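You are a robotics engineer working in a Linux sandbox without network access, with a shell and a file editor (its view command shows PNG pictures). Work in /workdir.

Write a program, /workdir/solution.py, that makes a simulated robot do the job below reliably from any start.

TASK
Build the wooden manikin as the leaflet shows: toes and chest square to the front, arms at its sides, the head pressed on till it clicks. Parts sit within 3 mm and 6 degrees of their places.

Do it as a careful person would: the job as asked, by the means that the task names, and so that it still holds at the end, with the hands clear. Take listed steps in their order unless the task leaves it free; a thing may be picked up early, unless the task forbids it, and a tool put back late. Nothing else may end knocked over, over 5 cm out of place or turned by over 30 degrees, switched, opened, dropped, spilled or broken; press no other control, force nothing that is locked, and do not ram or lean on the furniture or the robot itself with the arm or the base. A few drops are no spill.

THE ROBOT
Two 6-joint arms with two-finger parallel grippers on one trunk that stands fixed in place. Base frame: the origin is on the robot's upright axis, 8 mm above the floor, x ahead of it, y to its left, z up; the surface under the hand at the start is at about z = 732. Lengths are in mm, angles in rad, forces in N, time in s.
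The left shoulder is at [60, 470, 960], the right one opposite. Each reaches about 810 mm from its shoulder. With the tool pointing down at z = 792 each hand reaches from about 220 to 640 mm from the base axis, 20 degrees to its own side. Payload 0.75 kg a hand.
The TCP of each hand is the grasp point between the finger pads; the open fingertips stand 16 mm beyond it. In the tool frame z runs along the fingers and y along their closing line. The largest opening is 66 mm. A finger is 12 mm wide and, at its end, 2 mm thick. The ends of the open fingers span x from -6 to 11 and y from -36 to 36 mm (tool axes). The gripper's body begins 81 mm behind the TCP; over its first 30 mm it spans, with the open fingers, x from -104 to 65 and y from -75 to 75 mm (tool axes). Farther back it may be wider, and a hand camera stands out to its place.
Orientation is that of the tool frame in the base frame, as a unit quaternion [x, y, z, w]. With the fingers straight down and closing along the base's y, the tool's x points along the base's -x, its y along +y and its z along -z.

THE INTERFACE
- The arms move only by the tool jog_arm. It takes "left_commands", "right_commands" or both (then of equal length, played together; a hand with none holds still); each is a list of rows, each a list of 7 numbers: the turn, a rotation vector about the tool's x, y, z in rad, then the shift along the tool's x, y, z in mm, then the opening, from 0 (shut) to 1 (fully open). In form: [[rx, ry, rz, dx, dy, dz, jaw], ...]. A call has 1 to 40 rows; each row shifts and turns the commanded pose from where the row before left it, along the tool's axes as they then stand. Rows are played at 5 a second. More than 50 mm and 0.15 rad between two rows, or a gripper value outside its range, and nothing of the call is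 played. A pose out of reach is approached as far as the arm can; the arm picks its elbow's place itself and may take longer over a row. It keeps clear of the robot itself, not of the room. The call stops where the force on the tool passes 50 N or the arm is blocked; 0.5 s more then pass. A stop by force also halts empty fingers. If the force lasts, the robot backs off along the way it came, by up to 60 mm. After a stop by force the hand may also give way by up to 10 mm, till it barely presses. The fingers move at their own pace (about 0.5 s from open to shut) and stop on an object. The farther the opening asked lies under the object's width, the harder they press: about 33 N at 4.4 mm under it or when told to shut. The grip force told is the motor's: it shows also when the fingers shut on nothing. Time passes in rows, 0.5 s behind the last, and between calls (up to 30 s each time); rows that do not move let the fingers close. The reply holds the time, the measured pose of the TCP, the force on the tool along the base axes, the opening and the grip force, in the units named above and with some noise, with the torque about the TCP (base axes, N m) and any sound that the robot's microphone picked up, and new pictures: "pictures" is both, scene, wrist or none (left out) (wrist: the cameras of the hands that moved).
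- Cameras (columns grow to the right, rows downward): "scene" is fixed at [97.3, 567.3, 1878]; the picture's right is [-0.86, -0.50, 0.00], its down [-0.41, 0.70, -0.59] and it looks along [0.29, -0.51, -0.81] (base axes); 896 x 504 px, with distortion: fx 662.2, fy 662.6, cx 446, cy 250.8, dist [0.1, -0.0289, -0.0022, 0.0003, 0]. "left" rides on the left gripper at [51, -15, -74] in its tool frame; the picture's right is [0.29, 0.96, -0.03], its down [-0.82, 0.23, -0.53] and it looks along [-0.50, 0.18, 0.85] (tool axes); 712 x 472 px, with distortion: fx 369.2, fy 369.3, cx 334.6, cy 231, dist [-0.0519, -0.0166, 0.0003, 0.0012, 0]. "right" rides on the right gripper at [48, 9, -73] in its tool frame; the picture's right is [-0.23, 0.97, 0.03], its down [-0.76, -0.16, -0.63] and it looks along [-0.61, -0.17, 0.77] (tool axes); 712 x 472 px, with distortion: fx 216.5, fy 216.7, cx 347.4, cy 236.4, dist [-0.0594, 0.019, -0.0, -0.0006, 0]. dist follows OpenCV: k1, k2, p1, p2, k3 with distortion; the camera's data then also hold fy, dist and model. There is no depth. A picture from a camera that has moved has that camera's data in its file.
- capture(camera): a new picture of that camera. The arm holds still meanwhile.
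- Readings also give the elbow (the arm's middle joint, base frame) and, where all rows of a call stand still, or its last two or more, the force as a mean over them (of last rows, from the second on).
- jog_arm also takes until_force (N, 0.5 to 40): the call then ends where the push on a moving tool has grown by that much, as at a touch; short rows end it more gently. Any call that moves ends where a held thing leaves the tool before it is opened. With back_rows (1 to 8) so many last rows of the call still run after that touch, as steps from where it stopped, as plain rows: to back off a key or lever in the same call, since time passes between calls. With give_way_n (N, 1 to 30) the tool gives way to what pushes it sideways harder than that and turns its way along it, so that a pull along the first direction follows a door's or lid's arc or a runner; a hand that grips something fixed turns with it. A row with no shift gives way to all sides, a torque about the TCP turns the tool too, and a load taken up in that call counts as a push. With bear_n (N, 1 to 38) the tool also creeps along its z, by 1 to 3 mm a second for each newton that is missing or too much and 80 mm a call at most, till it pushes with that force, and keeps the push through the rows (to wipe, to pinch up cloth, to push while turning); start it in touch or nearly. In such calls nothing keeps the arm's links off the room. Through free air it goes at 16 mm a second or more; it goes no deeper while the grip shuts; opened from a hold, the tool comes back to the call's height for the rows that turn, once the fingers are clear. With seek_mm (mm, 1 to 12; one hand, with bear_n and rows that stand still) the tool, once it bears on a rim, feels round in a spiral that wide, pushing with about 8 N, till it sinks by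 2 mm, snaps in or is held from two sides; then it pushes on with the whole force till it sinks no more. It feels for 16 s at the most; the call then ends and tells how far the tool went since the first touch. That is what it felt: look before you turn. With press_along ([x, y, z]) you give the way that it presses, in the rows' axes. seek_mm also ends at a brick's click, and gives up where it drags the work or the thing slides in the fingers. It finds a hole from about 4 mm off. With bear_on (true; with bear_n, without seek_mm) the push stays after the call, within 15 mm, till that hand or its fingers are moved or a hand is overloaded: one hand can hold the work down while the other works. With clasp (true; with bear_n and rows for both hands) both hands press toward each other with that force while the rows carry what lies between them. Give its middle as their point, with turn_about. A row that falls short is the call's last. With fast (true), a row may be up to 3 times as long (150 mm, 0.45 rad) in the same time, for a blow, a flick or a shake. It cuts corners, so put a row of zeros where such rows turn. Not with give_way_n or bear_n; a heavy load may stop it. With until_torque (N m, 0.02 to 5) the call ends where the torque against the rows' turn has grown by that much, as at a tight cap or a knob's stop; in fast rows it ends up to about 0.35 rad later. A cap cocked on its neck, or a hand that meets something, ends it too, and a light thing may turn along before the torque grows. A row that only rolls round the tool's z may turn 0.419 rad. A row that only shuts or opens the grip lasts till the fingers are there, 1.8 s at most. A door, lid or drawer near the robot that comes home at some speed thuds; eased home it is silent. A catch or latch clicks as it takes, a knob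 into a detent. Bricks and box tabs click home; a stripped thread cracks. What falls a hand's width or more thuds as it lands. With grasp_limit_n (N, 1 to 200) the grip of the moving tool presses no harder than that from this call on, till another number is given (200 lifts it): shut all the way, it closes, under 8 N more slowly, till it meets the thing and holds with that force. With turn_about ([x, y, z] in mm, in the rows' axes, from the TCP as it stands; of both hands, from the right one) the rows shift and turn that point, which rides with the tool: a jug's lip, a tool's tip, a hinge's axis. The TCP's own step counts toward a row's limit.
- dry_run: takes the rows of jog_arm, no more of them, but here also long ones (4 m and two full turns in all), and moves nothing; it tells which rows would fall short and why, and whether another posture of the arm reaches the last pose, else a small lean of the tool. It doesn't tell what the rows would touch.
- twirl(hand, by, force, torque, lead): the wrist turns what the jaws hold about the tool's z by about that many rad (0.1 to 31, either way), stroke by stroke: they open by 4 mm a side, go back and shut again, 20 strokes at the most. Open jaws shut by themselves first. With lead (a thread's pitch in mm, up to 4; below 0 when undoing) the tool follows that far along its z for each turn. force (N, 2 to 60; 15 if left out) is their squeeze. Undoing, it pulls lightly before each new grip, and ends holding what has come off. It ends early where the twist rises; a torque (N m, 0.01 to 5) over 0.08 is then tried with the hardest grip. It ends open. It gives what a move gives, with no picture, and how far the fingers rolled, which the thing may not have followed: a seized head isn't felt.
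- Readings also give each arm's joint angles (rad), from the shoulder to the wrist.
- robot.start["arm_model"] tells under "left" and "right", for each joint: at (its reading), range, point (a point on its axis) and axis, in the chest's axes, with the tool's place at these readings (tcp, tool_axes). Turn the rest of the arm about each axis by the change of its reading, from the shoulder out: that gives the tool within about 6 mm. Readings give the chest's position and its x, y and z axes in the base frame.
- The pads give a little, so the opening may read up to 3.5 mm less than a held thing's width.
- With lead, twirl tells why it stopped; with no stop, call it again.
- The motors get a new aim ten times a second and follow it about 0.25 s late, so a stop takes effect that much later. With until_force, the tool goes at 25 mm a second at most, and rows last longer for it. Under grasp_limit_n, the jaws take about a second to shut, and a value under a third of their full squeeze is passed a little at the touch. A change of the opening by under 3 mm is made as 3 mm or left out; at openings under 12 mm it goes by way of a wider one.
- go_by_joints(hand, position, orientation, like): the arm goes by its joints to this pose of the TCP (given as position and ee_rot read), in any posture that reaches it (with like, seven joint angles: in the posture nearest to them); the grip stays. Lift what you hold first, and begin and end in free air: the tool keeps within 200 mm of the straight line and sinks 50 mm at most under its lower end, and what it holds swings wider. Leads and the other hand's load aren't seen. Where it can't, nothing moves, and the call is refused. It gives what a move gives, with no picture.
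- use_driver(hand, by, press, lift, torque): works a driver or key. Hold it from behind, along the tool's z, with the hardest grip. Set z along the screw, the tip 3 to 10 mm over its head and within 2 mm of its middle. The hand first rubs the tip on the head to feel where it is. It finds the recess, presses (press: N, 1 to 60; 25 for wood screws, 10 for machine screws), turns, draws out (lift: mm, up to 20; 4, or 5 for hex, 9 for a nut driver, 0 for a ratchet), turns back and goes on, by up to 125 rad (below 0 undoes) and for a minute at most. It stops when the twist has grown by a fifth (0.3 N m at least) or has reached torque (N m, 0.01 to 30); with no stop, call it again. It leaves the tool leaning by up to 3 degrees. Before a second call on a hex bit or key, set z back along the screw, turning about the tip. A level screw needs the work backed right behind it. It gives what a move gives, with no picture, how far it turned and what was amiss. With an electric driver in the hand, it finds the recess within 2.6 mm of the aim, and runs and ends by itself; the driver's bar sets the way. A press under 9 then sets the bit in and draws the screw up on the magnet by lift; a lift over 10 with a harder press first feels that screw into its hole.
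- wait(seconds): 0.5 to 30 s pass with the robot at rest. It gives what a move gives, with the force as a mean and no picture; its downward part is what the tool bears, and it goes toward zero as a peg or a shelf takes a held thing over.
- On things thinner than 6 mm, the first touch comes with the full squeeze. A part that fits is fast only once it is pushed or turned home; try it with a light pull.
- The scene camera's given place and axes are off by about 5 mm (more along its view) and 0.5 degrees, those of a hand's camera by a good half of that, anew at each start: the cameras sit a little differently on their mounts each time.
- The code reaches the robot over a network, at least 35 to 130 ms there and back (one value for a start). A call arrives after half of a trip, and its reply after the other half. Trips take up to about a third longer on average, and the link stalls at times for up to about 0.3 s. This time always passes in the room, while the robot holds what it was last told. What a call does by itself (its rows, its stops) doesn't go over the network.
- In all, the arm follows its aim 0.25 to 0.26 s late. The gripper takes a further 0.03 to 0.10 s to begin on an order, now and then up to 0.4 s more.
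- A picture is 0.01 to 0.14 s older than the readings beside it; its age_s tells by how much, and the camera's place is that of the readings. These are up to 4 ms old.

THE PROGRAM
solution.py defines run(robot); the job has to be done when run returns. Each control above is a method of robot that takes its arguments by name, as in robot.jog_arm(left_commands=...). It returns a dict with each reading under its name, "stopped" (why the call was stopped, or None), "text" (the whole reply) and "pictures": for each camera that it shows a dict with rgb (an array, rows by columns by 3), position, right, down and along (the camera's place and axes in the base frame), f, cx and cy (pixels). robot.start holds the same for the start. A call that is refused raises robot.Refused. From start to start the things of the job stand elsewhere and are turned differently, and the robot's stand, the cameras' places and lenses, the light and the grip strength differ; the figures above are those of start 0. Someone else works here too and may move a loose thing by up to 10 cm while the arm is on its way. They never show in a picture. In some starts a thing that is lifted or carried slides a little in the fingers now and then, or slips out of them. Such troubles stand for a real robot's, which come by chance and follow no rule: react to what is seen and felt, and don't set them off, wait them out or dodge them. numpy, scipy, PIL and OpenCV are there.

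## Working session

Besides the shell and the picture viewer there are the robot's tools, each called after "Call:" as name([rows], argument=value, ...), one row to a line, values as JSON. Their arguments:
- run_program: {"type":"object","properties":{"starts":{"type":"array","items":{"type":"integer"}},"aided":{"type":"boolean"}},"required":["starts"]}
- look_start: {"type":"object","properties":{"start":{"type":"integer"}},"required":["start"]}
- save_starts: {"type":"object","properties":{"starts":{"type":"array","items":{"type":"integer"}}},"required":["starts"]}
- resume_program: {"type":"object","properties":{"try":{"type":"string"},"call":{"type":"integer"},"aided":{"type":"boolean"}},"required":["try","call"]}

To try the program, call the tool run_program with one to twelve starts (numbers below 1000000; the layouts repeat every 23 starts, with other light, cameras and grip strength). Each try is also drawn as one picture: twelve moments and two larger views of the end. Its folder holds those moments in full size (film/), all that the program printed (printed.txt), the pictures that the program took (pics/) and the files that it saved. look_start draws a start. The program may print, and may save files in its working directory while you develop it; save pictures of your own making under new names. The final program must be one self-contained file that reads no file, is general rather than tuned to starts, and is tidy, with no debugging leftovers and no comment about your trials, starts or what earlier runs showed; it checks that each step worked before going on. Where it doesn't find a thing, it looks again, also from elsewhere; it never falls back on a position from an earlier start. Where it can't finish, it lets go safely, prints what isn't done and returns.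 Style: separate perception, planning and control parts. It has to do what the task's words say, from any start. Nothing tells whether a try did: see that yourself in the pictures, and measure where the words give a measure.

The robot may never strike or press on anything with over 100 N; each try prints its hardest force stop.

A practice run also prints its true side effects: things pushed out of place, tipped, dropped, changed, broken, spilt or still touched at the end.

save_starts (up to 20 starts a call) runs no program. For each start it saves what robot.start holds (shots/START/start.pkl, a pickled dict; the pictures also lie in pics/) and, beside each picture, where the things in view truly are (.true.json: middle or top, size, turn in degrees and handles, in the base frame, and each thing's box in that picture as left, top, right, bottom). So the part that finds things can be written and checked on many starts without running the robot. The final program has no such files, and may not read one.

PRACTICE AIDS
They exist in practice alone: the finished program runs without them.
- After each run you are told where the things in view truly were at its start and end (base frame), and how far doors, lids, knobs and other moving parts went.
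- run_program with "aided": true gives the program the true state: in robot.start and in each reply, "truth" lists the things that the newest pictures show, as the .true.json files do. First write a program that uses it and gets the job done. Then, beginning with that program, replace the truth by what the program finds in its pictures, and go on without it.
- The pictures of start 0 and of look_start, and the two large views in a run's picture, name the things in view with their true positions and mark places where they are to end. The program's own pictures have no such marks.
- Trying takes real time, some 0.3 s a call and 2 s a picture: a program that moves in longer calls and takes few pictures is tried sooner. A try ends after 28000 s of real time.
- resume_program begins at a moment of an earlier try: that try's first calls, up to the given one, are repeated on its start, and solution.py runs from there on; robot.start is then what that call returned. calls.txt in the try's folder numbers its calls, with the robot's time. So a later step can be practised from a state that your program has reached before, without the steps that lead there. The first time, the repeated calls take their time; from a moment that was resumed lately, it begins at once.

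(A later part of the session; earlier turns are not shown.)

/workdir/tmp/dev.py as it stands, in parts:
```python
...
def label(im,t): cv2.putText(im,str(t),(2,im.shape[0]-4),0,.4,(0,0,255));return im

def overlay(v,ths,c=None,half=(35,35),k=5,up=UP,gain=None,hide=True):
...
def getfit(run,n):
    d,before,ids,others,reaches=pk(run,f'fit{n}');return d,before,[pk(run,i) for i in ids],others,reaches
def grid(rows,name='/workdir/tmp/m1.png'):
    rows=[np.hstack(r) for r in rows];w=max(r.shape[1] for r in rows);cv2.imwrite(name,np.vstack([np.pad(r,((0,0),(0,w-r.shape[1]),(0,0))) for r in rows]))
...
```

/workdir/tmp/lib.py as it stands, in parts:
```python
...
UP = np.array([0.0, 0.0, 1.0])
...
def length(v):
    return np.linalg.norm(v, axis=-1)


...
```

```bash
cd /workdir && cat src/42_grips.py src/22_manikin.py
```

```text
# ======================================================================================
# Planning: grips and seats
# ======================================================================================

PLAY = 10.0                     # how much wider than a part the fingers open
ROUGH = 6.0                     # how far off a place that was seen from afar may be
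CROWN = 43.0                    # the height on the head from which the fingers come down on it
NO_WAY_YET = 80.0               # the cost of the rest of a way that is not known yet
APPROACH, HOVER = 45.0, 22.0    # the straight ways along the fingers and over a seat or its pin

# Where each thing may be pinched: the point, the headings from which the hand may come, and how
# much less this pinch is liked.
ALONG_X, ALONG_Y, ALL_ROUND = full_turn(2), full_turn(2) + np.pi / 2, full_turn(24)
PINCHES = {
    "plinth": [((0, 0, 70), ALONG_Y, 0), ((0, 0, 121), ALONG_Y, 0)],
    "shin": [((0, 0, 40), ALL_ROUND, 0), ((0, 0, 49), ALL_ROUND, 1.5), ((0, 0, 30), ALL_ROUND, 1.5), ((0, -20, 4), ALL_ROUND, 5)],
    "thigh": [((0, 0, 46), ALL_ROUND, 0), ((0, 0, 33), ALL_ROUND, 1.5), ((0, 0, 52), ALL_ROUND + np.pi / 24, 3)],
    "hip": [((0, 0, 10), ALONG_X, 0), ((0, 0, 10), ALL_ROUND, 1.5), ((0, 0, 17), ALL_ROUND, 3), ((0, 0, 50), full_turn(12), 12)],
    "waist": [((0, 0, 8.5), ALL_ROUND, 0)],
    "chest": [((0, 0, 38), ALL_ROUND, 0), ((0, 0, 13), ALL_ROUND, 4)],
    "arm": [((12.6, 0, -7), ALL_ROUND, 0), ((0, 0, 7.25), ALL_ROUND, 0.5), ((13.6, 0, -22), ALL_ROUND, 2), ((16.1, 0, -57), ALL_ROUND, 3)],
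    "head": [((0, 0, 30), ALL_ROUND, 0)],
}


@dataclass(frozen=True)
class Step:
    """A step of the leaflet: the part, and the figure's side (+1 or -1) where there are two."""
    name: str
    side: int = 0


HIP, CHEST, HEAD = Step("hip"), Step("chest"), Step("head")
STEPS = [Step("shin", 1), Step("shin", -1), Step("thigh", 1), Step("thigh", -1), HIP, Step("waist"), CHEST,
         Step("arm", 1), Step("arm", -1), HEAD]


@dataclass
class Seat:
    """A place for a thing: a point of its owner, over which the owner's pin rises so far.

    The ways are the attitudes that the thing may have there, against the heading of the front.
    """
    owner: Thing
    point: tuple
    ways: np.ndarray
    front: Thing
    rise: float = 0.0
    step: Step = None

    @property
    def halt(self):
        """The height down to which a part slides freely."""
        return 9.0 if self.step == HEAD else 4.0

    def frame(self, height=0.0):
        return shift(apply(self.owner.at(*self.point), UP * height)) @ spin(heading(self.front.pose))

    def perches(self, name, count):
        """Poses, so many all round, in which a part of that name may sit on the pin."""
        if name in ROUND_PARTS:
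            return np.array([self.frame(height) for height in (0, 4, 8)])
        return self.frame() @ spin(full_turn(count)) @ (HANGING if name == "arm" else np.eye(4))

    def nearest(self, part, height=0.0):
        """The allowed pose, at a height over the seat, that asks the least turn of the part."""
        poses, turn = self.frame(height) @ self.ways, part.pose[:3, :3]
        if part.name not in ROUND_PARTS:
            return poses[np.sum(poses[:, :3, :3] * turn, axis=(1, 2)).argmax()]
        pose = poses[np.argmax(poses[:, :3, 2] @ turn[:, 2])]
        return pose_of(swing(turn[:, 2], pose[:3, 2]) @ turn, pose[:3, 3])

    def offset(self, part):
        """How far a part is over the seat and beside its pin, and how far it is turned and tilted."""
        height = part.pose[2, 3] - self.nearest(part)[2, 3]
        twist = twist_between(self.nearest(part, height), part.pose)
        return Offset(height, length(twist[3:]), twist[2], length(twist[:2]))

    def holds(self, part, play=2.5):
        """Whether the seat's pin is in the part's bore, as far as a measurement with that play tells."""
        offset = self.offset(part)
        return -1.5 - play < offset.height < self.rise - 5.5 + play and offset.aside < play and abs(part.pose[2, 2]) > 0.95


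Offset = namedtuple("Offset", "height aside turn tilt")


def seat_for(scene, step):
    legs, trunk = ("plinth", "shin", "thigh", "hip"), ("hip", "waist", "chest", "head")
    if step.name in legs:
        owner, x, top = scene.plinth, step.side * LEG_SPREAD, ROD_TOP
        z = sum(HEIGHT[name] for name in legs[:legs.index(step.name)])
    elif step.name in trunk:
        owner, x, top = scene.built[HIP], 0, SPINE_TOP
        z = sum(HEIGHT[name] for name in trunk[:trunk.index(step.name)])
    else:
        owner, z, top = scene.built[CHEST], SHOULDER_SEAT, SHOULDER_TOP
        x = step.side * SHOULDER_SPREAD * np.sign(owner.pose[:3, 0] @ scene.plinth.pose[:3, 0])
    turns = {"shin": [0], "arm": [np.arccos(step.side)], "hip": ALONG_X, "chest": ALONG_X}.get(step.name, ALL_ROUND)
    return Seat(owner, (x, 0, z), spin(turns), scene.plinth, (top - z) * owner.scale, step)


def open_seats(scene):
    """The seats that the leaflet fills next."""
    steps = [step for step in STEPS if step not in scene.built]
    return [seat_for(scene, step) for step in steps if step.name == steps[0].name]


def post_seats(scene):
    board = scene.board
    return [Seat(board, (*post, POST_SEAT), spin(ALL_ROUND), board, (POST_TOP - POST_SEAT) * board.scale) for post in POSTS]


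def lowered(arm):
    """The attitude of a held part as it is, lowered till it or a finger meets the plane z = 0."""
    lowest = min(apply(arm.pose, solid.corners)[:, 2].min() for solid in arm.front)
    return pose_of(arm.held.pose[:3, :3], UP * (arm.held.pose[2, 3] - lowest))


def waiting_seats(scene, part, attitudes, chance):
    """Free places on the board and its posts, near the robot, where a part can wait for a new grip."""
    board, taken, rated = scene.board, cKDTree(scene.obstacles(without=part)[:, :2]), []
    corners = thinned(part.shape.skin, 8.0)
    for attitude in itertools.islice(itertools.cycle(attitudes), 2000):
        seat = Seat(board, (*chance.uniform(-1, 1, 2) * BOARD[:2], BOARD[2]), spin(chance.uniform(0, 2 * np.pi, 1)) @ attitude, board)
        points = apply(seat.frame() @ seat.ways[0], corners)
        gap = taken.query(points[:, :2])[0].min()
        if gap > 10:
            rated.append((0.1 * points[:, 0].mean() - min(gap, 30), seat))
    posts = [seat for seat in post_seats(scene) if part.name == "arm"
             and not any(seat.holds(other, ROUGH) for other in scene.loose if other is not part)]
    return ([replace(seat, ways=way[None]) for seat in posts for way in seat.ways]
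            + [seat for _, seat in sorted(rated, key=first)[:80]])


def depth_on_board(board, points):
    return (np.multiply(BOARD[:2], board.scale) - np.abs(apply(inverse(board.pose), points)[..., :2])).min(axis=-1)


def plinth_seat(scene):
    """A spot near the plinth where it stands level and well inside the board's edge."""
    board, plinth = scene.board, scene.plinth
    spots = map_points(2.0, 0, (-46, 47), (-46, 47)).reshape(-1, 3)
    spots = spots[length(spots) < 44] + [*plinth.pose[:2, 3], board.at(0, 0, BOARD[2])[2, 3]]
    obstacles = scene.obstacles(without=plinth)
    obstacles = obstacles[np.abs(obstacles[:, 2] - spots[0, 2] - 20) < 17]
    gap = cKDTree(obstacles[:, :2]).query(spots[:, :2])[0] - 62 * plinth.scale
    cost = 30 / depth_on_board(board, spots).clip(0.1, 50) + 15 / gap.clip(0.1, 25) + 0.005 * length(spots - plinth.pose[:3, 3])
    return Seat(board, apply(inverse(board.pose), spots[cost.argmin()]) / board.scale,
                spin([heading(plinth.pose) - heading(board.pose)]), board)


def stands_firm(scene, margin):
    """Whether the plinth is level, with its middle inside the board's edge by the margin or as far as can be."""
    now, best = depth_on_board(scene.board, np.array([scene.plinth.pose, plinth_seat(scene).frame()])[:, :3, 3])
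    return angle_between(scene.plinth.pose[:3, 2], UP) < 2 * DEG and now > min(margin, 0.6 * best)


Grips = namedtuple("Grips", "holds widths costs")


@functools.lru_cache(maxsize=None)
def grips_for(name, scale):
    """The ways to hold a thing: tool poses in its frame, widths and costs.

    A grip counts if both fingers first meet the thing near the pinch, about opposite each other.
    """
    found, skin = [], np.concatenate([solid.skin(1.2) for solid in kit_shape(name, scale).solids])
    widest, depths, axes = (18, (5, 12.5), SPLAY) if name == "arm" else (50, (5, 11), np.eye(4))
    rolls = np.add.outer(ALONG_X, [0, -0.3, 0.3] if name == "head" else [0]).ravel()
    for point, headings, cost in PINCHES[name]:
        for azimuth, pitch, roll, depth in itertools.product(headings, np.arange(-70, 91, 10) * DEG, rolls, depths):
            hold = shift(np.multiply(point, scale)) @ axes @ pointing(azimuth, pitch, roll) @ shift([-4, 0, -depth])
            points = apply(inverse(hold), skin)
            between = points[between_fingers(points)]
            low, high = between[:, 1].min(), between[:, 1].max()
            touches = np.array([between[np.abs(between[:, 1] - y) < 0.25].mean(axis=0) for y in (low, high)])
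            slant = angle_between(touches[1] - touches[0], [0, 1, 0])
            if length(touches[:, ::2] - [4, depth]).max() < 11 and slant < 0.5 and points[:, 2].min() > -65 and high - low < widest * scale:
                found.append((hold @ shift([0, (low + high) / 2, 0]), high - low,
                              cost + 0.15 * (depth - 5) + 60 * slant ** 2 + 8 * abs(wrap(roll, np.pi))))
    return Grips(*map(np.array, zip(*found)))


def cheapest(bounds, cost_of):
    """The least cost and its index, asking only for those costs that their lower bounds leave open."""
    best = np.inf, 0
    for index in np.argsort(bounds):
        if not bounds[index] < best[0]:
            break
        best = min(best, (cost_of(index), index))
    return best


class Station:
    """Rates how well an arm can take or leave a thing in one of some poses, with each grip.

    The empty hand moves along its fingers there, and the full one straight up or down.
    """
    least_gap, joint_margin = 0.7, 0.035

    def __init__(self, arm, room, grips, poses, lift, seat=None):
        self.arm, self.room, self.grips, self.lift, self.seat, self.known = arm, room, grips, lift, seat, {}
        self.tools = poses @ grips.holds[:, None]
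        self.strains = np.full(self.tools.shape[:2], np.inf)
        corners = np.concatenate([solid.corners for solid in fingers(10) + hand_back(arm.mount)])
        self.unrated = (self.tools[..., 2, :3] @ corners.T).min(axis=-1) + self.tools[..., 2, 3] > room.floor(poses[0, :3, 3]) - 11

    def bounds(self, wanted):
        """The least strain with each of the wanted grips."""
        fresh = self.unrated & wanted[:, None]
        paths = self.paths(self.tools[fresh])
        smooth = np.abs(np.diff(paths, axis=1)).max(axis=(1, 2)) < 0.4
        strains = strain(self.arm, paths, self.joint_margin) + 0.3 * np.fmax(self.arm.chain.load(paths) - 6.5, 0) ** 2
        self.strains[fresh], self.unrated[fresh] = np.where(smooth, strains.max(axis=1), np.inf), False
        return self.strains.min(axis=1)

    def paths(self, tools):
        lifts = shift(np.linspace(0 * UP, self.lift * UP, 2 + int(self.lift / 30)))
        return self.arm.chain.solve(np.concatenate([tools[:, None] @ shift(np.outer([1, 0.6, 0.3], -UP * APPROACH)),
                                                    lifts @ tools[:, None]], axis=1))

    def tightness(self, tool, width):
        key = (*tool[:3, :3].round(2).ravel(), *tool[:3, 3].round(), round(width))
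            gap = self.room.arm_gaps(self.arm, self.paths(tool[None])[0], fingers(round(width + PLAY)), self.least_gap).min()
            self.known[key] = np.inf if gap < self.least_gap else max(12 / (1 + gap) - 1, 0)

    def best(self, grip):
        """The cost and the tool's pose for a grip."""
        tools, strains, width = self.tools[grip], self.strains[grip], self.grips.widths[grip]
        cost, way = cheapest(strains, lambda way: strains[way] + self.tightness(tools[way], width))
        return cost, tools[way]

    def choice(self):
        """A mixed choice of good grips, with their costs."""
        costs = self.grips.costs
        order = costs + self.bounds(costs < np.inf) + np.random.default_rng(0).uniform(0, 25, len(costs))
        rated = ((grip, costs[grip] + self.best(grip)[0]) for grip in np.argsort(order)[:np.isfinite(order).sum()])
        return dict(itertools.islice((entry for entry in rated if entry[1] < np.inf), 24))

    def cost_with(self, other, grip):
        cost = self.best(grip)[0]
        return cost + other.best(grip)[0] if cost < np.inf else cost

    def move(self, part, grip, cost, seat):
        return Move(cost, part, self.arm, inverse(part.pose) @ self.tools[grip, 0], self.grips.widths[grip], self.lift, seat)


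def seat_stations(rooms, grips, seats):
    return [Station(arm, room, grips, seat.frame() @ seat.ways, seat.rise + HOVER, seat) for seat in seats for arm, room in rooms.items()]


@dataclass
class Move:
    """A way for an arm to take a thing, lift it and bring it to a seat."""
    cost: float
    part: Thing
    arm: "Arm"
    hold: np.ndarray
    width: float
    lift: float
    seat: Seat


def best_move(part, sources, targets):
    moves = []
    for source, target in itertools.product(sources, targets):
        if source.arm is target.arm:
            costs = source.grips.costs
            bounds = costs + source.bounds(costs < np.inf)
            cost, grip = cheapest(bounds + target.bounds(bounds < np.inf), lambda grip: costs[grip] + source.cost_with(target, grip))
            moves.append(source.move(part, grip, cost, target.seat))
    return min(moves, key=lambda move: move.cost, default=sources[0].move(part, 0, np.inf, None))


def lift_for(part):
    return 35.0 if part.name == "arm" else 25.0


def part_stations(rooms, part, lift):
    if part.name in ROUND_PARTS:
        part.pose = part.pose @ spin(np.arctan2(-part.pose[2, 1], -part.pose[2, 0]))
    return [Station(arm, room, grips_for(part.name, part.scale), part.pose[None], lift) for arm, room in rooms.items()]


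def plan_meeting(room, giver, hold, width, targets, gap):
    """The cost and the posture at which an arm best offers its part to the other arm, with a gap between the hands."""
    count, chance = 1500, np.random.default_rng(0)
    tools = pose_of(Rotation.random(count, chance).as_matrix(), chance.uniform([300, -150, 1000], [500, 150, 1150], (count, 3)))
    postures = giver.chain.solve(tools)
    easy = np.flatnonzero(strain(giver, postures) < 3)
    easy = easy[room.arm_gaps(giver, postures[easy], [block((-90, 90), (-90, 90), (-80, 90))]) > 25]
    best = np.inf, None
    for target in targets:
        for grip, cost in target.choice.items() if target.arm is not giver else ():
            taker = Station(target.arm, room, Grips(*(column[[grip]] for column in target.grips)), tools[easy] @ inverse(hold), 0.0)
            taker.bounds(np.array([True]))
            costs = cost + taker.strains[0] + strain(giver, postures[easy])
            way = costs.argmin()
            if costs[way] < best[0]:
                taker.room, taker.least_gap = room.beside(giver, postures[easy[way]], width), gap
                cost = costs[way] + 3 * taker.tightness(taker.tools[0, way], taker.grips.widths[0])
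                best = min(best, (cost, postures[easy[way]]), key=first)
    return best


def plan_move(scene, part, seats, rooms, chance):
    """The first move that brings a part towards one of the seats, with the cost of the whole way.

    Where no grip suits both ends well, the part is to be handed over (the move then has no seat),
    or put down where it can be gripped anew.
    """
    grips = grips_for(part.name, part.scale)
    sources, targets = part_stations(rooms, part, lift_for(part)), seat_stations(rooms, grips, seats)
    best = best_move(part, sources, targets)
    if best.cost < 14 or part is scene.plinth:
        return best
    room = Room(scene.obstacles(without=part), scene.floor)
    for source in sources:
        for grip, cost in list(source.choice.items())[:12]:
            if cost + 6 < best.cost:
                cost += 4 + plan_meeting(room, source.arm, grips.holds[grip], grips.widths[grip], targets, 4.0)[0]
                best = min(best, source.move(part, grip, cost, None), key=lambda one: one.cost)
    for seat in waiting_seats(scene, part, resting_poses(part.name, part.scale), chance):
        halts = seat_stations(rooms, grips, [seat])
        move = best_move(part, sources, halts)
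        move.cost += 4 if seat.ways[0, 2, 2] > 0.98 else 9
        if move.cost + 2 < best.cost:
            move.cost += min(best_move(part, halts, targets).cost, NO_WAY_YET + seat.rise)
            best = min(best, move, key=lambda one: one.cost)
    return best


def stepping_stones(scene, part, seats, rooms, chance):
    """Waiting places from which one move brings a part to one of the seats."""
    grips = grips_for(part.name, part.scale)
    targets = seat_stations(rooms, grips, seats)
    rated = [(best_move(part, seat_stations(rooms, grips, [seat]), targets).cost, seat)
             for seat in waiting_seats(scene, part, resting_poses(part.name, part.scale), chance)]
    return [seat for cost, seat in sorted(rated, key=first)[:6] if cost < np.inf]


def plan_odd_grip(part, rooms, chance):
    """A grip somewhat askew of the usual ones, only to get a part out of a tight corner."""
    holds, widths, costs = (np.repeat(column, 12, axis=0) for column in grips_for(part.name, part.scale))
    turns = chance.normal(0, 0.15, (len(holds), 3))
    skew = length(turns[:, ::2])
    grips = Grips(holds @ shift(PAD) @ pose_of(Rotation.from_rotvec(turns).as_matrix()) @ shift(-PAD), widths + 8 * skew, costs + 60 * skew ** 2)
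    stations = [Station(arm, room, grips, part.pose[None], lift_for(part)) for arm, room in rooms.items()]
    return best_move(part, stations, stations)


def plan_clearing(scene, part, rooms, away_from, chance):
    """A move that takes a part out of the way to another one."""
    seats = [seat for seat in waiting_seats(scene, part, resting_poses(part.name, part.scale), chance)
             if length(seat.frame()[:3, 3] - away_from.middle) > 180]
    return best_move(part, part_stations(rooms, part, lift_for(part)), seat_stations(rooms, grips_for(part.name, part.scale), seats))


def plan_turn(part, seat, rooms):
    """A grip with which a part that is on its pin can be set straight."""
    grips, goal = grips_for(part.name, part.scale), seat.nearest(part)[None]
    return best_move(part, part_stations(rooms, part, 2.0), [Station(arm, room, grips, goal, 2.0, seat) for arm, room in rooms.items()])


def plan_twist(part, rooms):
    """A steep pinch on a hanging arm's ball that spares its limb, with the tool's axis through the ball."""
    ball, *limb = part.shape.solids
    aside, pitch, roll = combinations_of(np.arange(-35, 36, 7) * DEG, np.arange(35, 111, 7) * DEG, ALONG_X)
    holds = shift(ball.middle) @ pose_of(about(0, aside)) @ pointing(np.pi, pitch, roll) @ shift([-1, 0, -10])
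    skin = np.concatenate([solid.skin(1.2) for solid in limb])
    holds = holds[[np.abs(points[between_fingers(points), 1]).max(initial=0) < 6.8 * part.scale for points in apply(inverse(holds), skin)]]
    wide, shut = ([Station(arm, room, Grips(holds, np.full(len(holds), width), 20 * (1 + holds[:, 2, 2])), part.pose[None], 0.0)
                   for arm, room in rooms.items()] for width in 14.7 * part.scale - np.array([0, PLAY]))
    return best_move(part, wide, shut)


def plan_press(head, rooms):
    """A pose in which the ends or the sides of the fingers lie level on both sides of the head's crown."""
    ledges = [(90 * DEG, 0, (4, 0, 15.5)), (22 * DEG, np.pi, (-6.4, 0, 3.5)), (13.5 * DEG, 0, (12.4, 0, 3.5))]
    holds = np.concatenate([pointing(ALL_ROUND, pitch, roll) @ shift(np.negative(point)) for pitch, roll, point in ledges])
    grips = Grips(holds, np.full(len(holds), 18.5 * head.scale), np.zeros(len(holds)))
    stations = [Station(arm, room, grips, shift([head.pose[:3, 3] + UP * CROWN * head.scale]), 10.0) for arm, room in rooms.items()]
    return best_move(head, stations, stations)


def plan_delivery(arm, room, seats):
    """The seat that suits the grip which an arm has on its part best, and the tool's pose there."""
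    grips = Grips((inverse(arm.held.pose) @ arm.pose)[None], [arm.width], None)
    options = []
    for station in seat_stations({arm: room}, grips, seats):
        station.least_gap, station.joint_margin = -0.6, 0.01
        station.bounds(np.array([True]))
        options.append((*station.best(0), station.seat))
    cost, tool, seat = min(options, key=first, default=(np.inf, None, None))
    return (seat, tool) if cost < np.inf else None


# The kit at its usual size. A part's frame lies at the lower mouth of its bore, with z along the
# bore and the figure's front towards -y.
HEIGHT = {"plinth": 17.3, "shin": 56.0, "thigh": 58.0, "hip": 32.7, "waist": 14.85, "chest": 48.0, "arm": 14.5}
WEIGHT = {"plinth": 7.0}        # in N; the other parts are too light to matter
ROD_TOP, LEG_SPREAD, SPINE_TOP = 147.0, 11.65, 107.5
SHOULDER_SPREAD, SHOULDER_SEAT, SHOULDER_TOP = 29.5, 28.5, 45.0
BOARD = (250.0, 135.0, 10.0)
POSTS, POST_SEAT, POST_TOP = [(-215, 90), (180, 70)], 120.0, 136.0
PEGS = [(-60, 60), (40, 60), (105, 50), (-162, 40), (-138, 40), (-190, -70), (-120, -70), (120, -70), (190, -70)]
LABEL = [(x, y, HEIGHT["plinth"]) for x, y in ((-20.5, -35), (20.5, -35), (20.5, -48.5), (-20.5, -48.5))]
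ROUND_PARTS = ("thigh", "waist", "head")
SPLAY = pose_of(about(1, -4 * DEG))                         # how an arm's limb slants away from its bore
HANGING = pose_of(about(1, 3.8 * DEG), [-0.5, 0, 0.3])      # how an arm leans on its pin


def pin(low, high, x=0.0, y=0.0):
    return turned({low: 1.8, high - 2: 1.8, high: 0.9}, x, y, sides=12)


def kit_solids():
    disc = turned({0: 62, 12.5: 62, HEIGHT["plinth"]: 55}, sides=32)
    foot = [(side * (x - bevel), y + bevel, z) for side in (1, -1) for x, y in ((6.3, -5), (7.8, -21.5), (4.3, -31.7))
            for z, bevel in ((0, 0), (6, 0), (7.7, 1.3))]
    limb = (turned({-82: 2.5, -81: 3.3, -56: 5.4, -49.3: 4, -45.5: 5, -42: 3.8, -40: 4.7, -7: 6.1, 7: 5.3, 11: 2.3}, sides=16)
            + turned({-101.4: 1.6, -92: 5.4, -86: 5.2, -82: 3.6}, oval=0.53, sides=16))
    slant = shift([12.1, 0, 0]) @ SPLAY
    return {
        "board": ([block((-BOARD[0], BOARD[0]), (-BOARD[1], BOARD[1]), (-1, BOARD[2] - 1))]
                  + [turned({BOARD[2]: 3.5, POST_SEAT: 3.5}, x, y, sides=12)[0] for x, y in POSTS]),
        "disc": disc,
        "plinth": disc + pin(17, ROD_TOP, LEG_SPREAD) + pin(17, ROD_TOP, -LEG_SPREAD),
        "shin": turned({0: 7.3, 7: 7.3, 13: 5.4, 40: 8.2, 56: 6.3})[::-1] + [Solid(np.array(foot))],
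        "thigh": turned({0: 4.5, 2: 6.5, 5: 7.5, 8: 7, 10.4: 6, 10.5: 7.4, 46: 10.6, 58: 8})[::-1],
        "hip": turned({0: 13.3, 8: 14.9, 20: 13.3, 31.5: 9.8, 32.7: 8}, oval=1.6) + pin(32, SPINE_TOP),
        "waist": turned({0: 7.5, 3: 9.8, 7.4: 10.75, 11.85: 9.8, 14.85: 7.5}),
        "chest": (turned({0: 9.3, 30: 13.3, 40: 14, 45: 11.3, 48: 5.3}, oval=1.5) + [block((-33, 33), (-4, 4), (26, SHOULDER_SEAT))]
                  + pin(28, SHOULDER_TOP, SHOULDER_SPREAD) + pin(28, SHOULDER_TOP, -SHOULDER_SPREAD)),
        "arm": turned({0: 4.9, 3.7: 7.1, 7.25: 7.35, 10.5: 7, 14.5: 4.5}) + [solid.moved(slant) for solid in limb],
        "head": turned({0: 5.6, 9: 5.6, 15: 9.3, 25: 12, 32: 12.8, 38: 10.5, 42: 6.5, 44: 2})[::-1],
    }


KIT = kit_solids()


@functools.lru_cache(maxsize=None)
def kit_shape(name, scale):
    marks = np.zeros((0, 2, 3))
    if name == "plinth":
        marks = loop(LABEL, 10)
    elif name in HEIGHT and name != "hip":
        marks = loop(about(2, full_turn(12)) @ [2.4, 0, HEIGHT[name]], 1)
    return Shape([Solid(solid.corners * scale) for solid in KIT[name]], marks * [[scale], [1]],
                 12.0 if name == "board" else 2.0)


@functools.lru_cache(maxsize=None)
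def resting_poses(name, scale):
    """The ways in which a part can rest on the plane z = 0, with its weight over the origin."""
    shape = kit_shape(name, scale)
    hull, weight = Solid(shape.corners), shape.filling.mean(axis=0)
    heights = -(hull.normals @ weight + hull.levels)
    steady = hull.distance(weight + hull.normals * heights[:, None]) < 0.02
    downs = [-UP] * (name != "arm")
    for down in hull.normals[steady & (heights < 30)][np.argsort(heights[steady & (heights < 30)])]:
        if name in ROUND_PARTS:
            down = np.array([length(down[:2]), 0, -abs(down[2]) if name == "waist" else down[2]])
        if all(angle_between(down, other) > 0.5 for other in downs):
            downs.append(down)
    turns = [swing(down + [1e-6, 0, 0], -UP) for down in downs]
    return [pose_of(turn, [*-(turn @ weight)[:2], -(shape.corners @ turn[2]).min()]) for turn in turns]


@dataclass(eq=False)
class Thing:
    """A thing of the kit and where it is.

    So many points of its outline were last in sight, and the pictures bore out such a share of them.
    """
    name: str
    scale: float
    pose: np.ndarray
    support: float = 0.0
    in_sight: int = 0

    @property
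    def shape(self):
        return kit_shape(self.name, self.scale)

    @property
    def middle(self):
        return apply(self.pose, self.shape.solids[0].middle)

    def at(self, *point):
        """The thing's frame, moved to a point that is given at the kit's usual size."""
        return self.pose @ shift(np.multiply(point, self.scale))

    def adjust(self, change):
        pivot = shift(self.middle)
        self.pose = (nudged(pivot, change[:6]) @ inverse(pivot) @ self.pose
                     @ shift(-change[6] * self.shape.solids[0].middle))
        self.scale *= 1 + change[6]
```

```bash
cd /workdir; cat src/dev.py src/x7.py src/xt.py
```

```text
import pickle,time,sys,types,os,glob,traceback
np.set_printoptions(precision=2,suppress=True,linewidth=170)
_m=types.ModuleType('lib');sys.modules['lib']=_m
for _k,_v in list(globals().items()):
    if isinstance(_v,type) and _v.__module__==Thing.__module__ and _k!='Thing' or _k in('Grips','Offset'): _v.__module__='lib'
    setattr(_m,_k,_v) if not _k.startswith('__') else None
Thing.__module__='lib'
class D: calls=0;t0=time.time();log=open('log.txt','w');n=0;quiet=0;trace=open('trace.pkl','wb');job=None;reply=None
def log(*a,show=False):
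    t=f'{D.calls:4d} '+' '.join(f'{x:.2f}' if isinstance(x,float) else str(x) for x in a);D.log.write(t+'\n');D.log.flush()
    if show: print(t)
Rig.__getstate__=lambda s:{k:v for k,v in s.__dict__.items() if k!='robot'}
View.__getstate__=lambda s:{**{k:v for k,v in s.__dict__.items() if k not in('other_hand','lens_table','rgb')},'png':cv2.imencode('.png',s.rgb)[1],'oh':[(p,[o.corners for o in so],m) for p,so,m in s.other_hand]}
def _scs(s,d):
    s.__dict__.update(d)
    if 'fixed' in d and 'leaflet' not in d:
        m=over_board(s.board,s.fixed,3);s.leaflet=s.fixed[~m];s.fittings=apply(inverse(s.board.pose),s.fixed[m])
Scene.__setstate__=_scs
def wrapf(owner,name,before=None,after=None):
    f=owner[name] if isinstance(owner,dict) else getattr(owner,name)
    def g(*a,**k):
        c=before(*a,**k) if before else None
        r=f(*a,**k)
        if after: after(r,c,*a,**k)
        return r
    owner.__setitem__(name,g) if isinstance(owner,dict) else setattr(owner,name,g)
G=globals()
def _call(r,c,rig,name,**k):
    D.calls+=1
    if 'time_s' in r:
        D.reply=r;a=rig.arms['right_commands' in k or k.get('hand')=='right'];f=sys._getframe(2);st=[]
        while f: st.append(f.f_code.co_name);f=f.f_back
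        pickle.dump((D.calls,r['time_s'],time.time()-D.t0,[s for s in st if s!='g'][:7],a.side,a.q,a.aim,a.way,a.force,r[a.side+'_wrist_torque'],a.width,a.pose),D.trace);D.trace.flush()
    for l in r['text'].splitlines():
        if any(w in l.lower() for w in('sound','heard','click','thud')): log('SOUND',l,show=True)
    if time.time()-D.t0>4800: raise TimeoutError
    if r.get('stopped'): log('STOP',r['stopped'],show=True)
wrapf(Rig,'call',after=_call)
def _fit0(doubts,views,others=(),reaches=None,play=0): return [t.pose for t in doubts]
def _fit(r,c,doubts,views,others=(),reaches=None,play=0):
    caller=sys._getframe(2).f_code.co_name
    if caller in('fit_from','find_parts','find_board','find_plinth','find_loose'): return
    D.n+=1
    log('  fit',D.n,caller,''.join(v.side[0] for v in views),*[f'{t.name} s{t.support:.2f} n{t.in_sight} r{(twist_between(p,t.pose)[:3]/DEG).round(1)} d{twist_between(p,t.pose)[3:].round(1)}' for t,p in zip(doubts,c)])
    for v in views:
        if not hasattr(v,'id'): v.id=f'v{D.n}_{views.index(v)}.pkl';pickle.dump(v,open(v.id,'wb'))
    pickle.dump((doubts,c,[v.id for v in views],list(others),reaches),open(f'fit{D.n}.pkl','wb'))
wrapf(G,'fit',_fit0,_fit)
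def _ff(r,c,poses,t,*a):
    if len(poses)>1 or (t.support<.45 and t.in_sight>40): log('  fit_from',len(poses),t.name,t.support,t.in_sight)
wrapf(G,'fit_from',after=_ff)
def so(o): return f'h{o.height:.1f} a{o.aside:.1f} turn{o.turn/DEG:.1f} tilt{o.tilt/DEG:.1f}'
wrapf(G,'measure_held',after=lambda r,c,rig,arm,seat:log(' measured',so(r),'rise',float(seat.rise)))
wrapf(G,'lower',after=lambda r,c,arm,seat,h:log(' lowered',r,so(seat.offset(arm.held)),arm.force))
wrapf(G,'aim_at_seat',after=lambda r,c,arm,seat,h:log(' aimed',so(seat.offset(arm.held))))
wrapf(G,'grasp',lambda rig,m:log('GRASP',m.part.name,m.arm.side,f'cost {m.cost:.1f} w{m.width:.1f} at',m.part.middle.round(),'dir',(m.part.pose@m.hold)[:3,2],'->',m.seat and(m.seat.step or m.seat.point)),lambda r,c,rig,m:log(' closed',m.arm.width,'err',twist_between(m.hold,m.arm.hold)[3:]))
def true_turns():
    if 'truth' not in D.job.rig.robot.start: return ''
    T=D.job.rig.call('capture',camera='scene')['truth'];T=T['things'] if isinstance(T,dict) else T
    P=[t for t in T if 'plinth' in t['name']]
    if not P: return 'TRUE ?'
    P=P[0];F=inverse(shift(P['centre'])@spin(P['yaw']*DEG));o=[]
    for t in T:
        n=t['name'].replace('manikin ','').split()[0]
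        if n in('shin','chest','arm') and 'centre' in t:
            c=apply(F,np.array(t['centre']))
            if length(c[:2])<45: o.append(f"{n}{'' if n=='chest' else '+' if c[0]>0 else '-'} {wrap(t['yaw']-P['yaw'],180):.0f}")
    return 'TRUE '+', '.join(sorted(o))
wrapf(Scene,'build',after=lambda r,c,sc,st,p:log('PLACED',st.name,st.side,so(seat_for(sc,st).offset(p)),f'{time.time()-D.t0:.0f}s',true_turns() if st.name in('shin','chest','arm','head') else ''))
def turns(j): return ', '.join(sorted(f"{st.name}{['','+','-'][st.side]} {seat_for(j.scene,st).offset(p).turn/DEG:.1f}" for st,p in j.scene.built.items() if st.name in SQUARE_AT_LAST))
wrapf(Job,'correct',lambda j,st:log('CORRECT',st.name,st.side,so(seat_for(j.scene,st).offset(j.scene.built[st])),true_turns()))
wrapf(Job,'inspect',after=lambda r,c,j:log('INSPECTED',j.inspected,turns(j),true_turns(),show=j.inspected))
wrapf(G,'twist_arm',lambda rig,m,t:log('TWIST',m.arm.side,float(t/DEG),f'cost {m.cost:.1f} dir',m.hold[:3,2],m.hold[:3,1]))
wrapf(G,'reach',after=lambda r,c,rig,m,w:w[1]<.3 and log(' reached',apply(inverse(m.part.pose)@m.arm.pose,np.array([4.,0,8]))-apply(m.hold,np.array([4.,0,8]))))
def _ck(r,c,job):
    pickle.dump(job,open(f'ck{D.calls}.pkl','wb'));log('CHECKPOINT',D.reply.get('time_s'),f'{time.time()-D.t0:.0f}s cpu {time.process_time():.0f}s')
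    if not os.path.exists('scene.pkl'): pickle.dump(job,open('scene.pkl','wb'))
wrapf(Job,'advance',after=_ck)
def _fm(r,c,job,survey):
    pickle.dump((job,survey.views),open(f'survey{D.calls}.pkl','wb'));log('FOUND',*[f'{p.name}{p.support:.2f}' for p in job.scene.loose])
wrapf(Job,'find_loose',after=_fm)
wrapf(Job,'recover',lambda j,**k:log('TROUBLE',sys.exc_info()[1],*[f.name for f in traceback.extract_tb(sys.exc_info()[2]) if f.name!='g'][2:]))
PATIENCE=4
_init=Job.__init__
def _jinit(self,robot):
    D.job=self
    if robot.start['time_s']>1:
        path=open('/workdir/tmp/resume.txt').read().strip();j=pickle.load(open(path,'rb'));self.__dict__.update(goals=[],inspected=False,troubles=Counter());self.__dict__.update(j.__dict__);self.rig.robot=robot;self.rig.__dict__.setdefault('clicked',False)
        D.calls=int(os.path.basename(path)[2:-4])
    else: _init(self,robot)
Job.__init__=_jinit
_run=run
def run(robot):
    try: _run(robot)
    except Exception as e: log('EXC',repr(e),*[f'{f.name}:{f.lineno}' for f in traceback.extract_tb(e.__traceback__) if f.name!='g'][2:],show=True)
    log('END',f'{time.time()-D.t0:.0f}s',show=True)

wrapf(G,'press_head',lambda rig,m:log('PRESS',m.arm.side,f'cost {m.cost:.1f} dir',(inverse(rig.scene.plinth.pose)@m.part.pose@m.hold)[:3,2],(inverse(rig.scene.plinth.pose)@m.part.pose@m.hold)[:3,1]))
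wrapf(Arm,'push_down',after=lambda r,c,a,q,p,f:log(' push',f,a.width,a.force.round(),(apply(a.pose,p)-apply(a.chain.pose(q),p)).round(1)))

def set_down(rig,arm,seat):
    part=arm.held;o=rig.other(arm);own=rig.look(arm)
    rig.look_at(o,part,own.eye,1,[part.pose[:3,3]+UP*z for z in (2,-3,-8)])
    def see(tag):
        t=replace(part);V=[rig.look(arm),rig.look(o)];fit({t:doubt(.08,.05,2,3)},V,[x for x in rig.scene.things if x is not part],(6.,3.,2.))
        log(tag,D.n,arm.width,arm.force.round(1),'hand',so(seat.offset(part)),'seen',so(seat.offset(t)),t.support,show=True)
    see('start')
    arm.set_jaw(0);point=inverse(arm.hold)[:3,3]
    q=arm.chain.approach(arm.q,seat.nearest(part,9.0)@arm.hold)
    for f in (2,4,6,8,10,12,14):
        arm.push_down(q,point,f);see(f'push{f}')
    for h in (5,6,7,8,9):
        if seat.offset(part).height<h-.5: arm.slide(seat.nearest(part,h)@arm.hold,1.0);see(f'ease{h}')
    arm.held=None;arm.set_jaw(arm.width+4);see('open')
    raise RuntimeError

def truth(tag,names=('arm','chest','head','hip','plinth')):
    r=D.job.rig.call('capture',camera='scene');T=r.get('truth');T=T['things'] if isinstance(T,dict) and 'things' in T else T
    try:
        if isinstance(T,dict): T=sum([v['things'] if isinstance(v,dict) else v for v in T.values()],[])
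        log('TRUTH',tag,D.reply and D.reply['time_s'],*[f"{t['name'].replace('manikin ','')[:5]} {t['yaw']:.0f}/{t['tilt']} {' '.join(f'{x:.0f}' for x in t['centre'])} |" for t in T if any(n in t['name'] for n in names) and 'yaw' in t],show=True)
    except Exception as e: print('truth?',repr(e),str(T)[:600])
```

```bash
cd /workdir && cat runs/043_start220/log.txt | tail -45; cat tmp/sf.py; cd tmp && python3 sf.py 043_start220 8 10 12 13 14 15 raw=1
```

```text
1153 GRASP head right cost 6.6 w24.6 at [ 525. -194.  753.] dir [-0.23  0.15 -0.96] -> Step(name='head', side=0)
1160   fit 1 reach rr head s0.81 n163 r[ 1.3 -3.2  0.3] d[-0.9  0.4  1.6]
1164   fit 2 reach rrr head s0.82 n248 r[ 0.3 -0.2  0.2] d[-0.2  0.   0.3]
1169  closed 22.90 err [-0.29  0.38  0.23]
1172   fit 3 has_slipped r head s0.56 n69 r[ 0.5 -0.6  0.3] d[ 0.1 -0.2  0.4]
1184   fit 4 locate_held rll head s0.73 n188 r[ 0.9  0.5 -0.3] d[-0.2 -0.2  0.6]
1184   fit 5 locate_on_seat rll plinth s0.80 n187 r[0. 0. 0.] d[-0.5  0.3  0. ]
1184   fit 6 locate_on_seat rll head s0.73 n191 r[0.2 0.1 0.1] d[ 0.1 -0.1  0.1] hip s0.61 n199 r[ 0.  -0.3  2.2] d[-0.2 -0.4  0.2]
1184  measured h22.8 a1.1 turn-0.0 tilt1.0 rise 11.47
1185  aimed h14.4 a0.3 turn0.0 tilt0.0
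1187  lowered True h9.5 a0.7 turn0.0 tilt0.2 [ 2.1 -0.4  2.6]
1189   fit 7 has_slipped r head s0.76 n67 r[-1.1 -0.2 -0.1] d[-0.  -0.4  0.4]
1198   fit 8 see rl head s0.80 n129 r[-1.6 -0.9 -0.1] d[-0.2  0.1 -0.1]
1198 start 8 22.90 [1.5 0.3 3.3] hand h9.4 a0.7 turn-0.0 tilt0.2 seen h9.3 a0.6 turn0.0 tilt2.0 0.80
1200  push 2 22.70 [2. 1. 6.] [0.5 0.6 0.2]
1204   fit 9 see rl head s0.79 n128 r[-1.8 -1.   0.2] d[-0.2  0.1 -0.2]
1204 push2 9 22.70 [ 2.1 -0.1  5.9] hand h9.2 a0.8 turn-0.0 tilt0.2 seen h9.0 a0.8 turn0.0 tilt2.2 0.79
1205  push 4 22.70 [2. 0. 6.] [ 0.7  0.6 -0.6]
1209   fit 10 see rl head s0.81 n128 r[-1.9 -0.9  0.2] d[-0.2 -0.  -0.1]
1209 push4 10 22.70 [ 2.4 -0.3  7.3] hand h8.3 a0.8 turn-0.0 tilt0.2 seen h8.3 a0.7 turn0.0 tilt2.3 0.81
1210  push 6 22.70 [3. 0. 8.] [ 0.8  0.6 -0.8]
1214   fit 11 see rl head s0.80 n128 r[-2.5 -0.7  0.3] d[-0.4 -0.2 -0. ]
1214 push6 11 22.70 [ 2.  -0.5  7.8] hand h8.1 a1.0 turn0.0 tilt0.3 seen h8.1 a0.6 turn0.0 tilt2.7 0.80
1215  push 8 22.10 [-0. -0.  9.] [-0.1  0.4 -3.4]
1219   fit 12 see rl head s0.78 n117 r[-10.2   5.9  -0.6] d[-4.1 -3.2  2.6]
1219 push8 12 22.10 [-0.2  0.5  8.1] hand h5.6 a0.4 turn0.0 tilt0.3 seen h8.2 a5.1 turn0.0 tilt12.1 0.78
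1220  push 10 22.10 [-1.  0.  9.] [ 0.   0.3 -5.2]
1224   fit 13 see rl head s0.79 n127 r[-14.3   4.2   0.6] d[-3.  -5.3  3.8]
1224 push10 13 22.10 [-0.8 -0.1  9.3] hand h3.5 a0.3 turn-0.0 tilt0.5 seen h7.6 a5.8 turn0.0 tilt15.4 0.79
1225  push 12 22.10 [ 1.  1. 10.] [-0.2  0.8 -6. ]
1229   fit 14 see rl head s0.74 n120 r[-16.    2.7  -0.1] d[-2.4 -6.3  4.6]
1229 push12 14 22.10 [1.2 0.4 9.1] hand h2.8 a0.7 turn-0.0 tilt0.6 seen h7.6 a6.1 turn0.0 tilt16.8 0.74
1230  push 14 22.10 [ 2.  2. 10.] [-0.5  0.6 -7.5]
1234   fit 15 see rl head s0.75 n124 r[-19.8   0.5  -0.2] d[-1.2 -7.9  6.1]
1234 push14 15 22.10 [ 2.8  2.2 10.2] hand h1.4 a0.8 turn-0.0 tilt1.0 seen h7.6 a7.5 turn0.0 tilt20.6 0.75
1239   fit 16 see rl head s0.52 n141 r[-4.4  1.9  0.5] d[-2.5  0.4  4.1]
1239 ease5 16 22.10 [ 3.4  1.2 -2.1] hand h4.7 a0.8 turn0.0 tilt0.3 seen h8.6 a3.4 turn0.0 tilt5.1 0.52
1244   fit 17 see rl head s0.76 n131 r[-19.2   0.8   0.3] d[-1.4 -7.9  6.1]
1244 ease6 17 22.10 [-1.   0.2 -3.1] hand h8.3 a1.6 turn-0.0 tilt0.4 seen h14.3 a8.5 turn0.0 tilt19.1 0.76
1249   fit 18 see rl head s0.77 n131 r[-19.    0.5  -0.1] d[-1.5 -7.2  6.2]
1249 ease9 18 22.10 [ 2.3  0.4 -2.5] hand h8.7 a0.5 turn0.0 tilt0.3 seen h14.8 a7.4 turn0.0 tilt19.2 0.77
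1254   fit 19 see rl head s0.28 n141 r[-3.3  8.8 -0.3] d[-0.6 -2.4  3.9]
1254 open 19 26.00 [ 4.6  0.7 -2.1] hand h8.7 a0.5 turn0.0 tilt0.3 seen h12.6 a2.0 turn0.0 tilt9.7 0.28
1254 EXC RuntimeError() work:2441 advance:2410 fetch:2308 deliver:2325 put:2167 set_down:2578
1254 END 400s
from dev import *
# sf.py run n1 n2 ... [h=half] [k=zoom] [raw=1]
o=dict(a.split('=') for a in sys.argv if '=' in a);h=float(o.get('h',45));k=float(o.get('k',3.4));rows=[]
for n in [a for a in sys.argv[2:] if '=' not in a]:
    d,b,V,others,_=getfit(sys.argv[1],n);T=list(d)
    rows.append([cv2.resize(v.rgb[...,::-1],(400,265),interpolation=cv2.INTER_AREA) if 'raw' in o else label(overlay(v,T,c=T[0].middle+UP*float(o.get('z',0)),half=(h,h),k=k),f'{n} {v.side} {length(v.eye-T[0].middle):.0f}') for v in V])
grid(rows)
```

```bash
cd /workdir/tmp && python3 sf.py 043_start220 8 11 12 15 h=50 k=4 z=-12 && python3 -c "
import cv2;print(cv2.imread('m1.png').shape)"
```

```text
(1600, 800, 3)
```

View /workdir/tmp/m1.png

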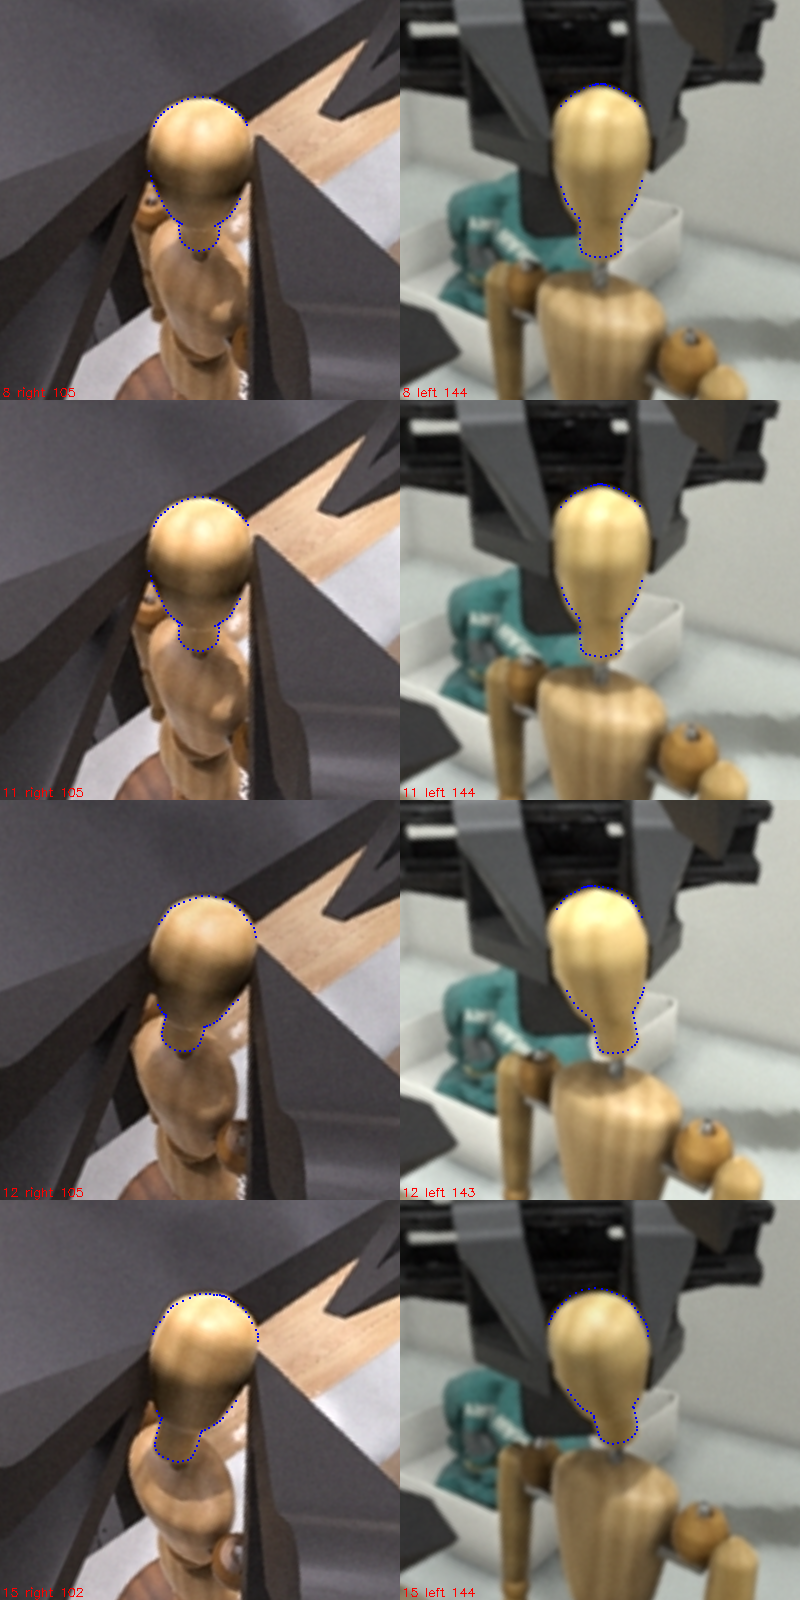

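```bash
cd /workdir/tmp && cat > z1.py <<'E'
from dev import *
rows=[]
for n,z in ((4,-50),(8,-37),(11,-36),(17,-40)):
    d,b,V,others,_=getfit('043_start220',n);T=list(d)
    rows.append([label(overlay(v,[],c=T[0].middle+UP*z,half=(16,16),k=12),f'{n} {v.side} {length(v.eye-T[0].middle):.0f}') for v in V if v.side=='left'])
grid([rows[0]+rows[1],rows[2]+rows[3]])
E
python3 z1.py; grep -n "push\|SOUND\|PLACED head\|measured" ../runs/041_start220/log.txt | tail -32; ls ../runs | tail -12
```

```text
11: 210  measured h23.6 a2.7 turn-0.2 tilt0.2 rise 0.00
24: 259  measured h137.0 a1.2 turn-0.6 tilt1.7 rise 124.41
41: 320  measured h0.3 a0.6 turn-7.3 tilt1.5 rise 124.41
55: 370  measured h137.2 a1.3 turn1.6 tilt1.9 rise 124.41
76: 439  measured h0.5 a1.0 turn2.2 tilt1.2 rise 124.41
97: 503  measured h84.9 a1.2 turn0.0 tilt0.9 rise 70.70
113: 568  measured h26.3 a2.3 turn0.0 tilt5.4 rise 0.00
129: 672  measured h22.6 a1.2 turn0.0 tilt2.0 rise 0.00
142: 725  measured h84.3 a1.7 turn-0.0 tilt1.0 rise 70.70
159: 785  measured h26.6 a2.3 turn0.1 tilt1.1 rise 15.06
175: 841  measured h23.6 a1.2 turn0.0 tilt1.7 rise 0.00
188: 894  measured h83.1 a0.5 turn-0.0 tilt2.2 rise 71.77
205: 951  measured h69.5 a0.8 turn-0.1 tilt0.7 rise 57.52
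229:1045  measured h28.7 a1.0 turn4.9 tilt5.4 rise 15.83
248:1114  measured h28.0 a1.6 turn11.5 tilt2.1 rise 15.83
253:1127  measured h26.6 a0.4 turn-1.2 tilt0.1 rise 15.83
270:1182  measured h23.0 a0.8 turn-0.0 tilt1.3 rise 11.47
278:1272 PLACED head 0 h6.0 a0.9 turn0.0 tilt4.3 2476s 
306:1381  measured h6.8 a0.6 turn-0.0 tilt2.7 rise 11.47
338:1646 SOUND heard: thud
036_start8
037_start14
037_start2
038_start14
038_start2
039_start209
039_start220
040_start220
041_start220
041_start222
042_start220
043_start220
```

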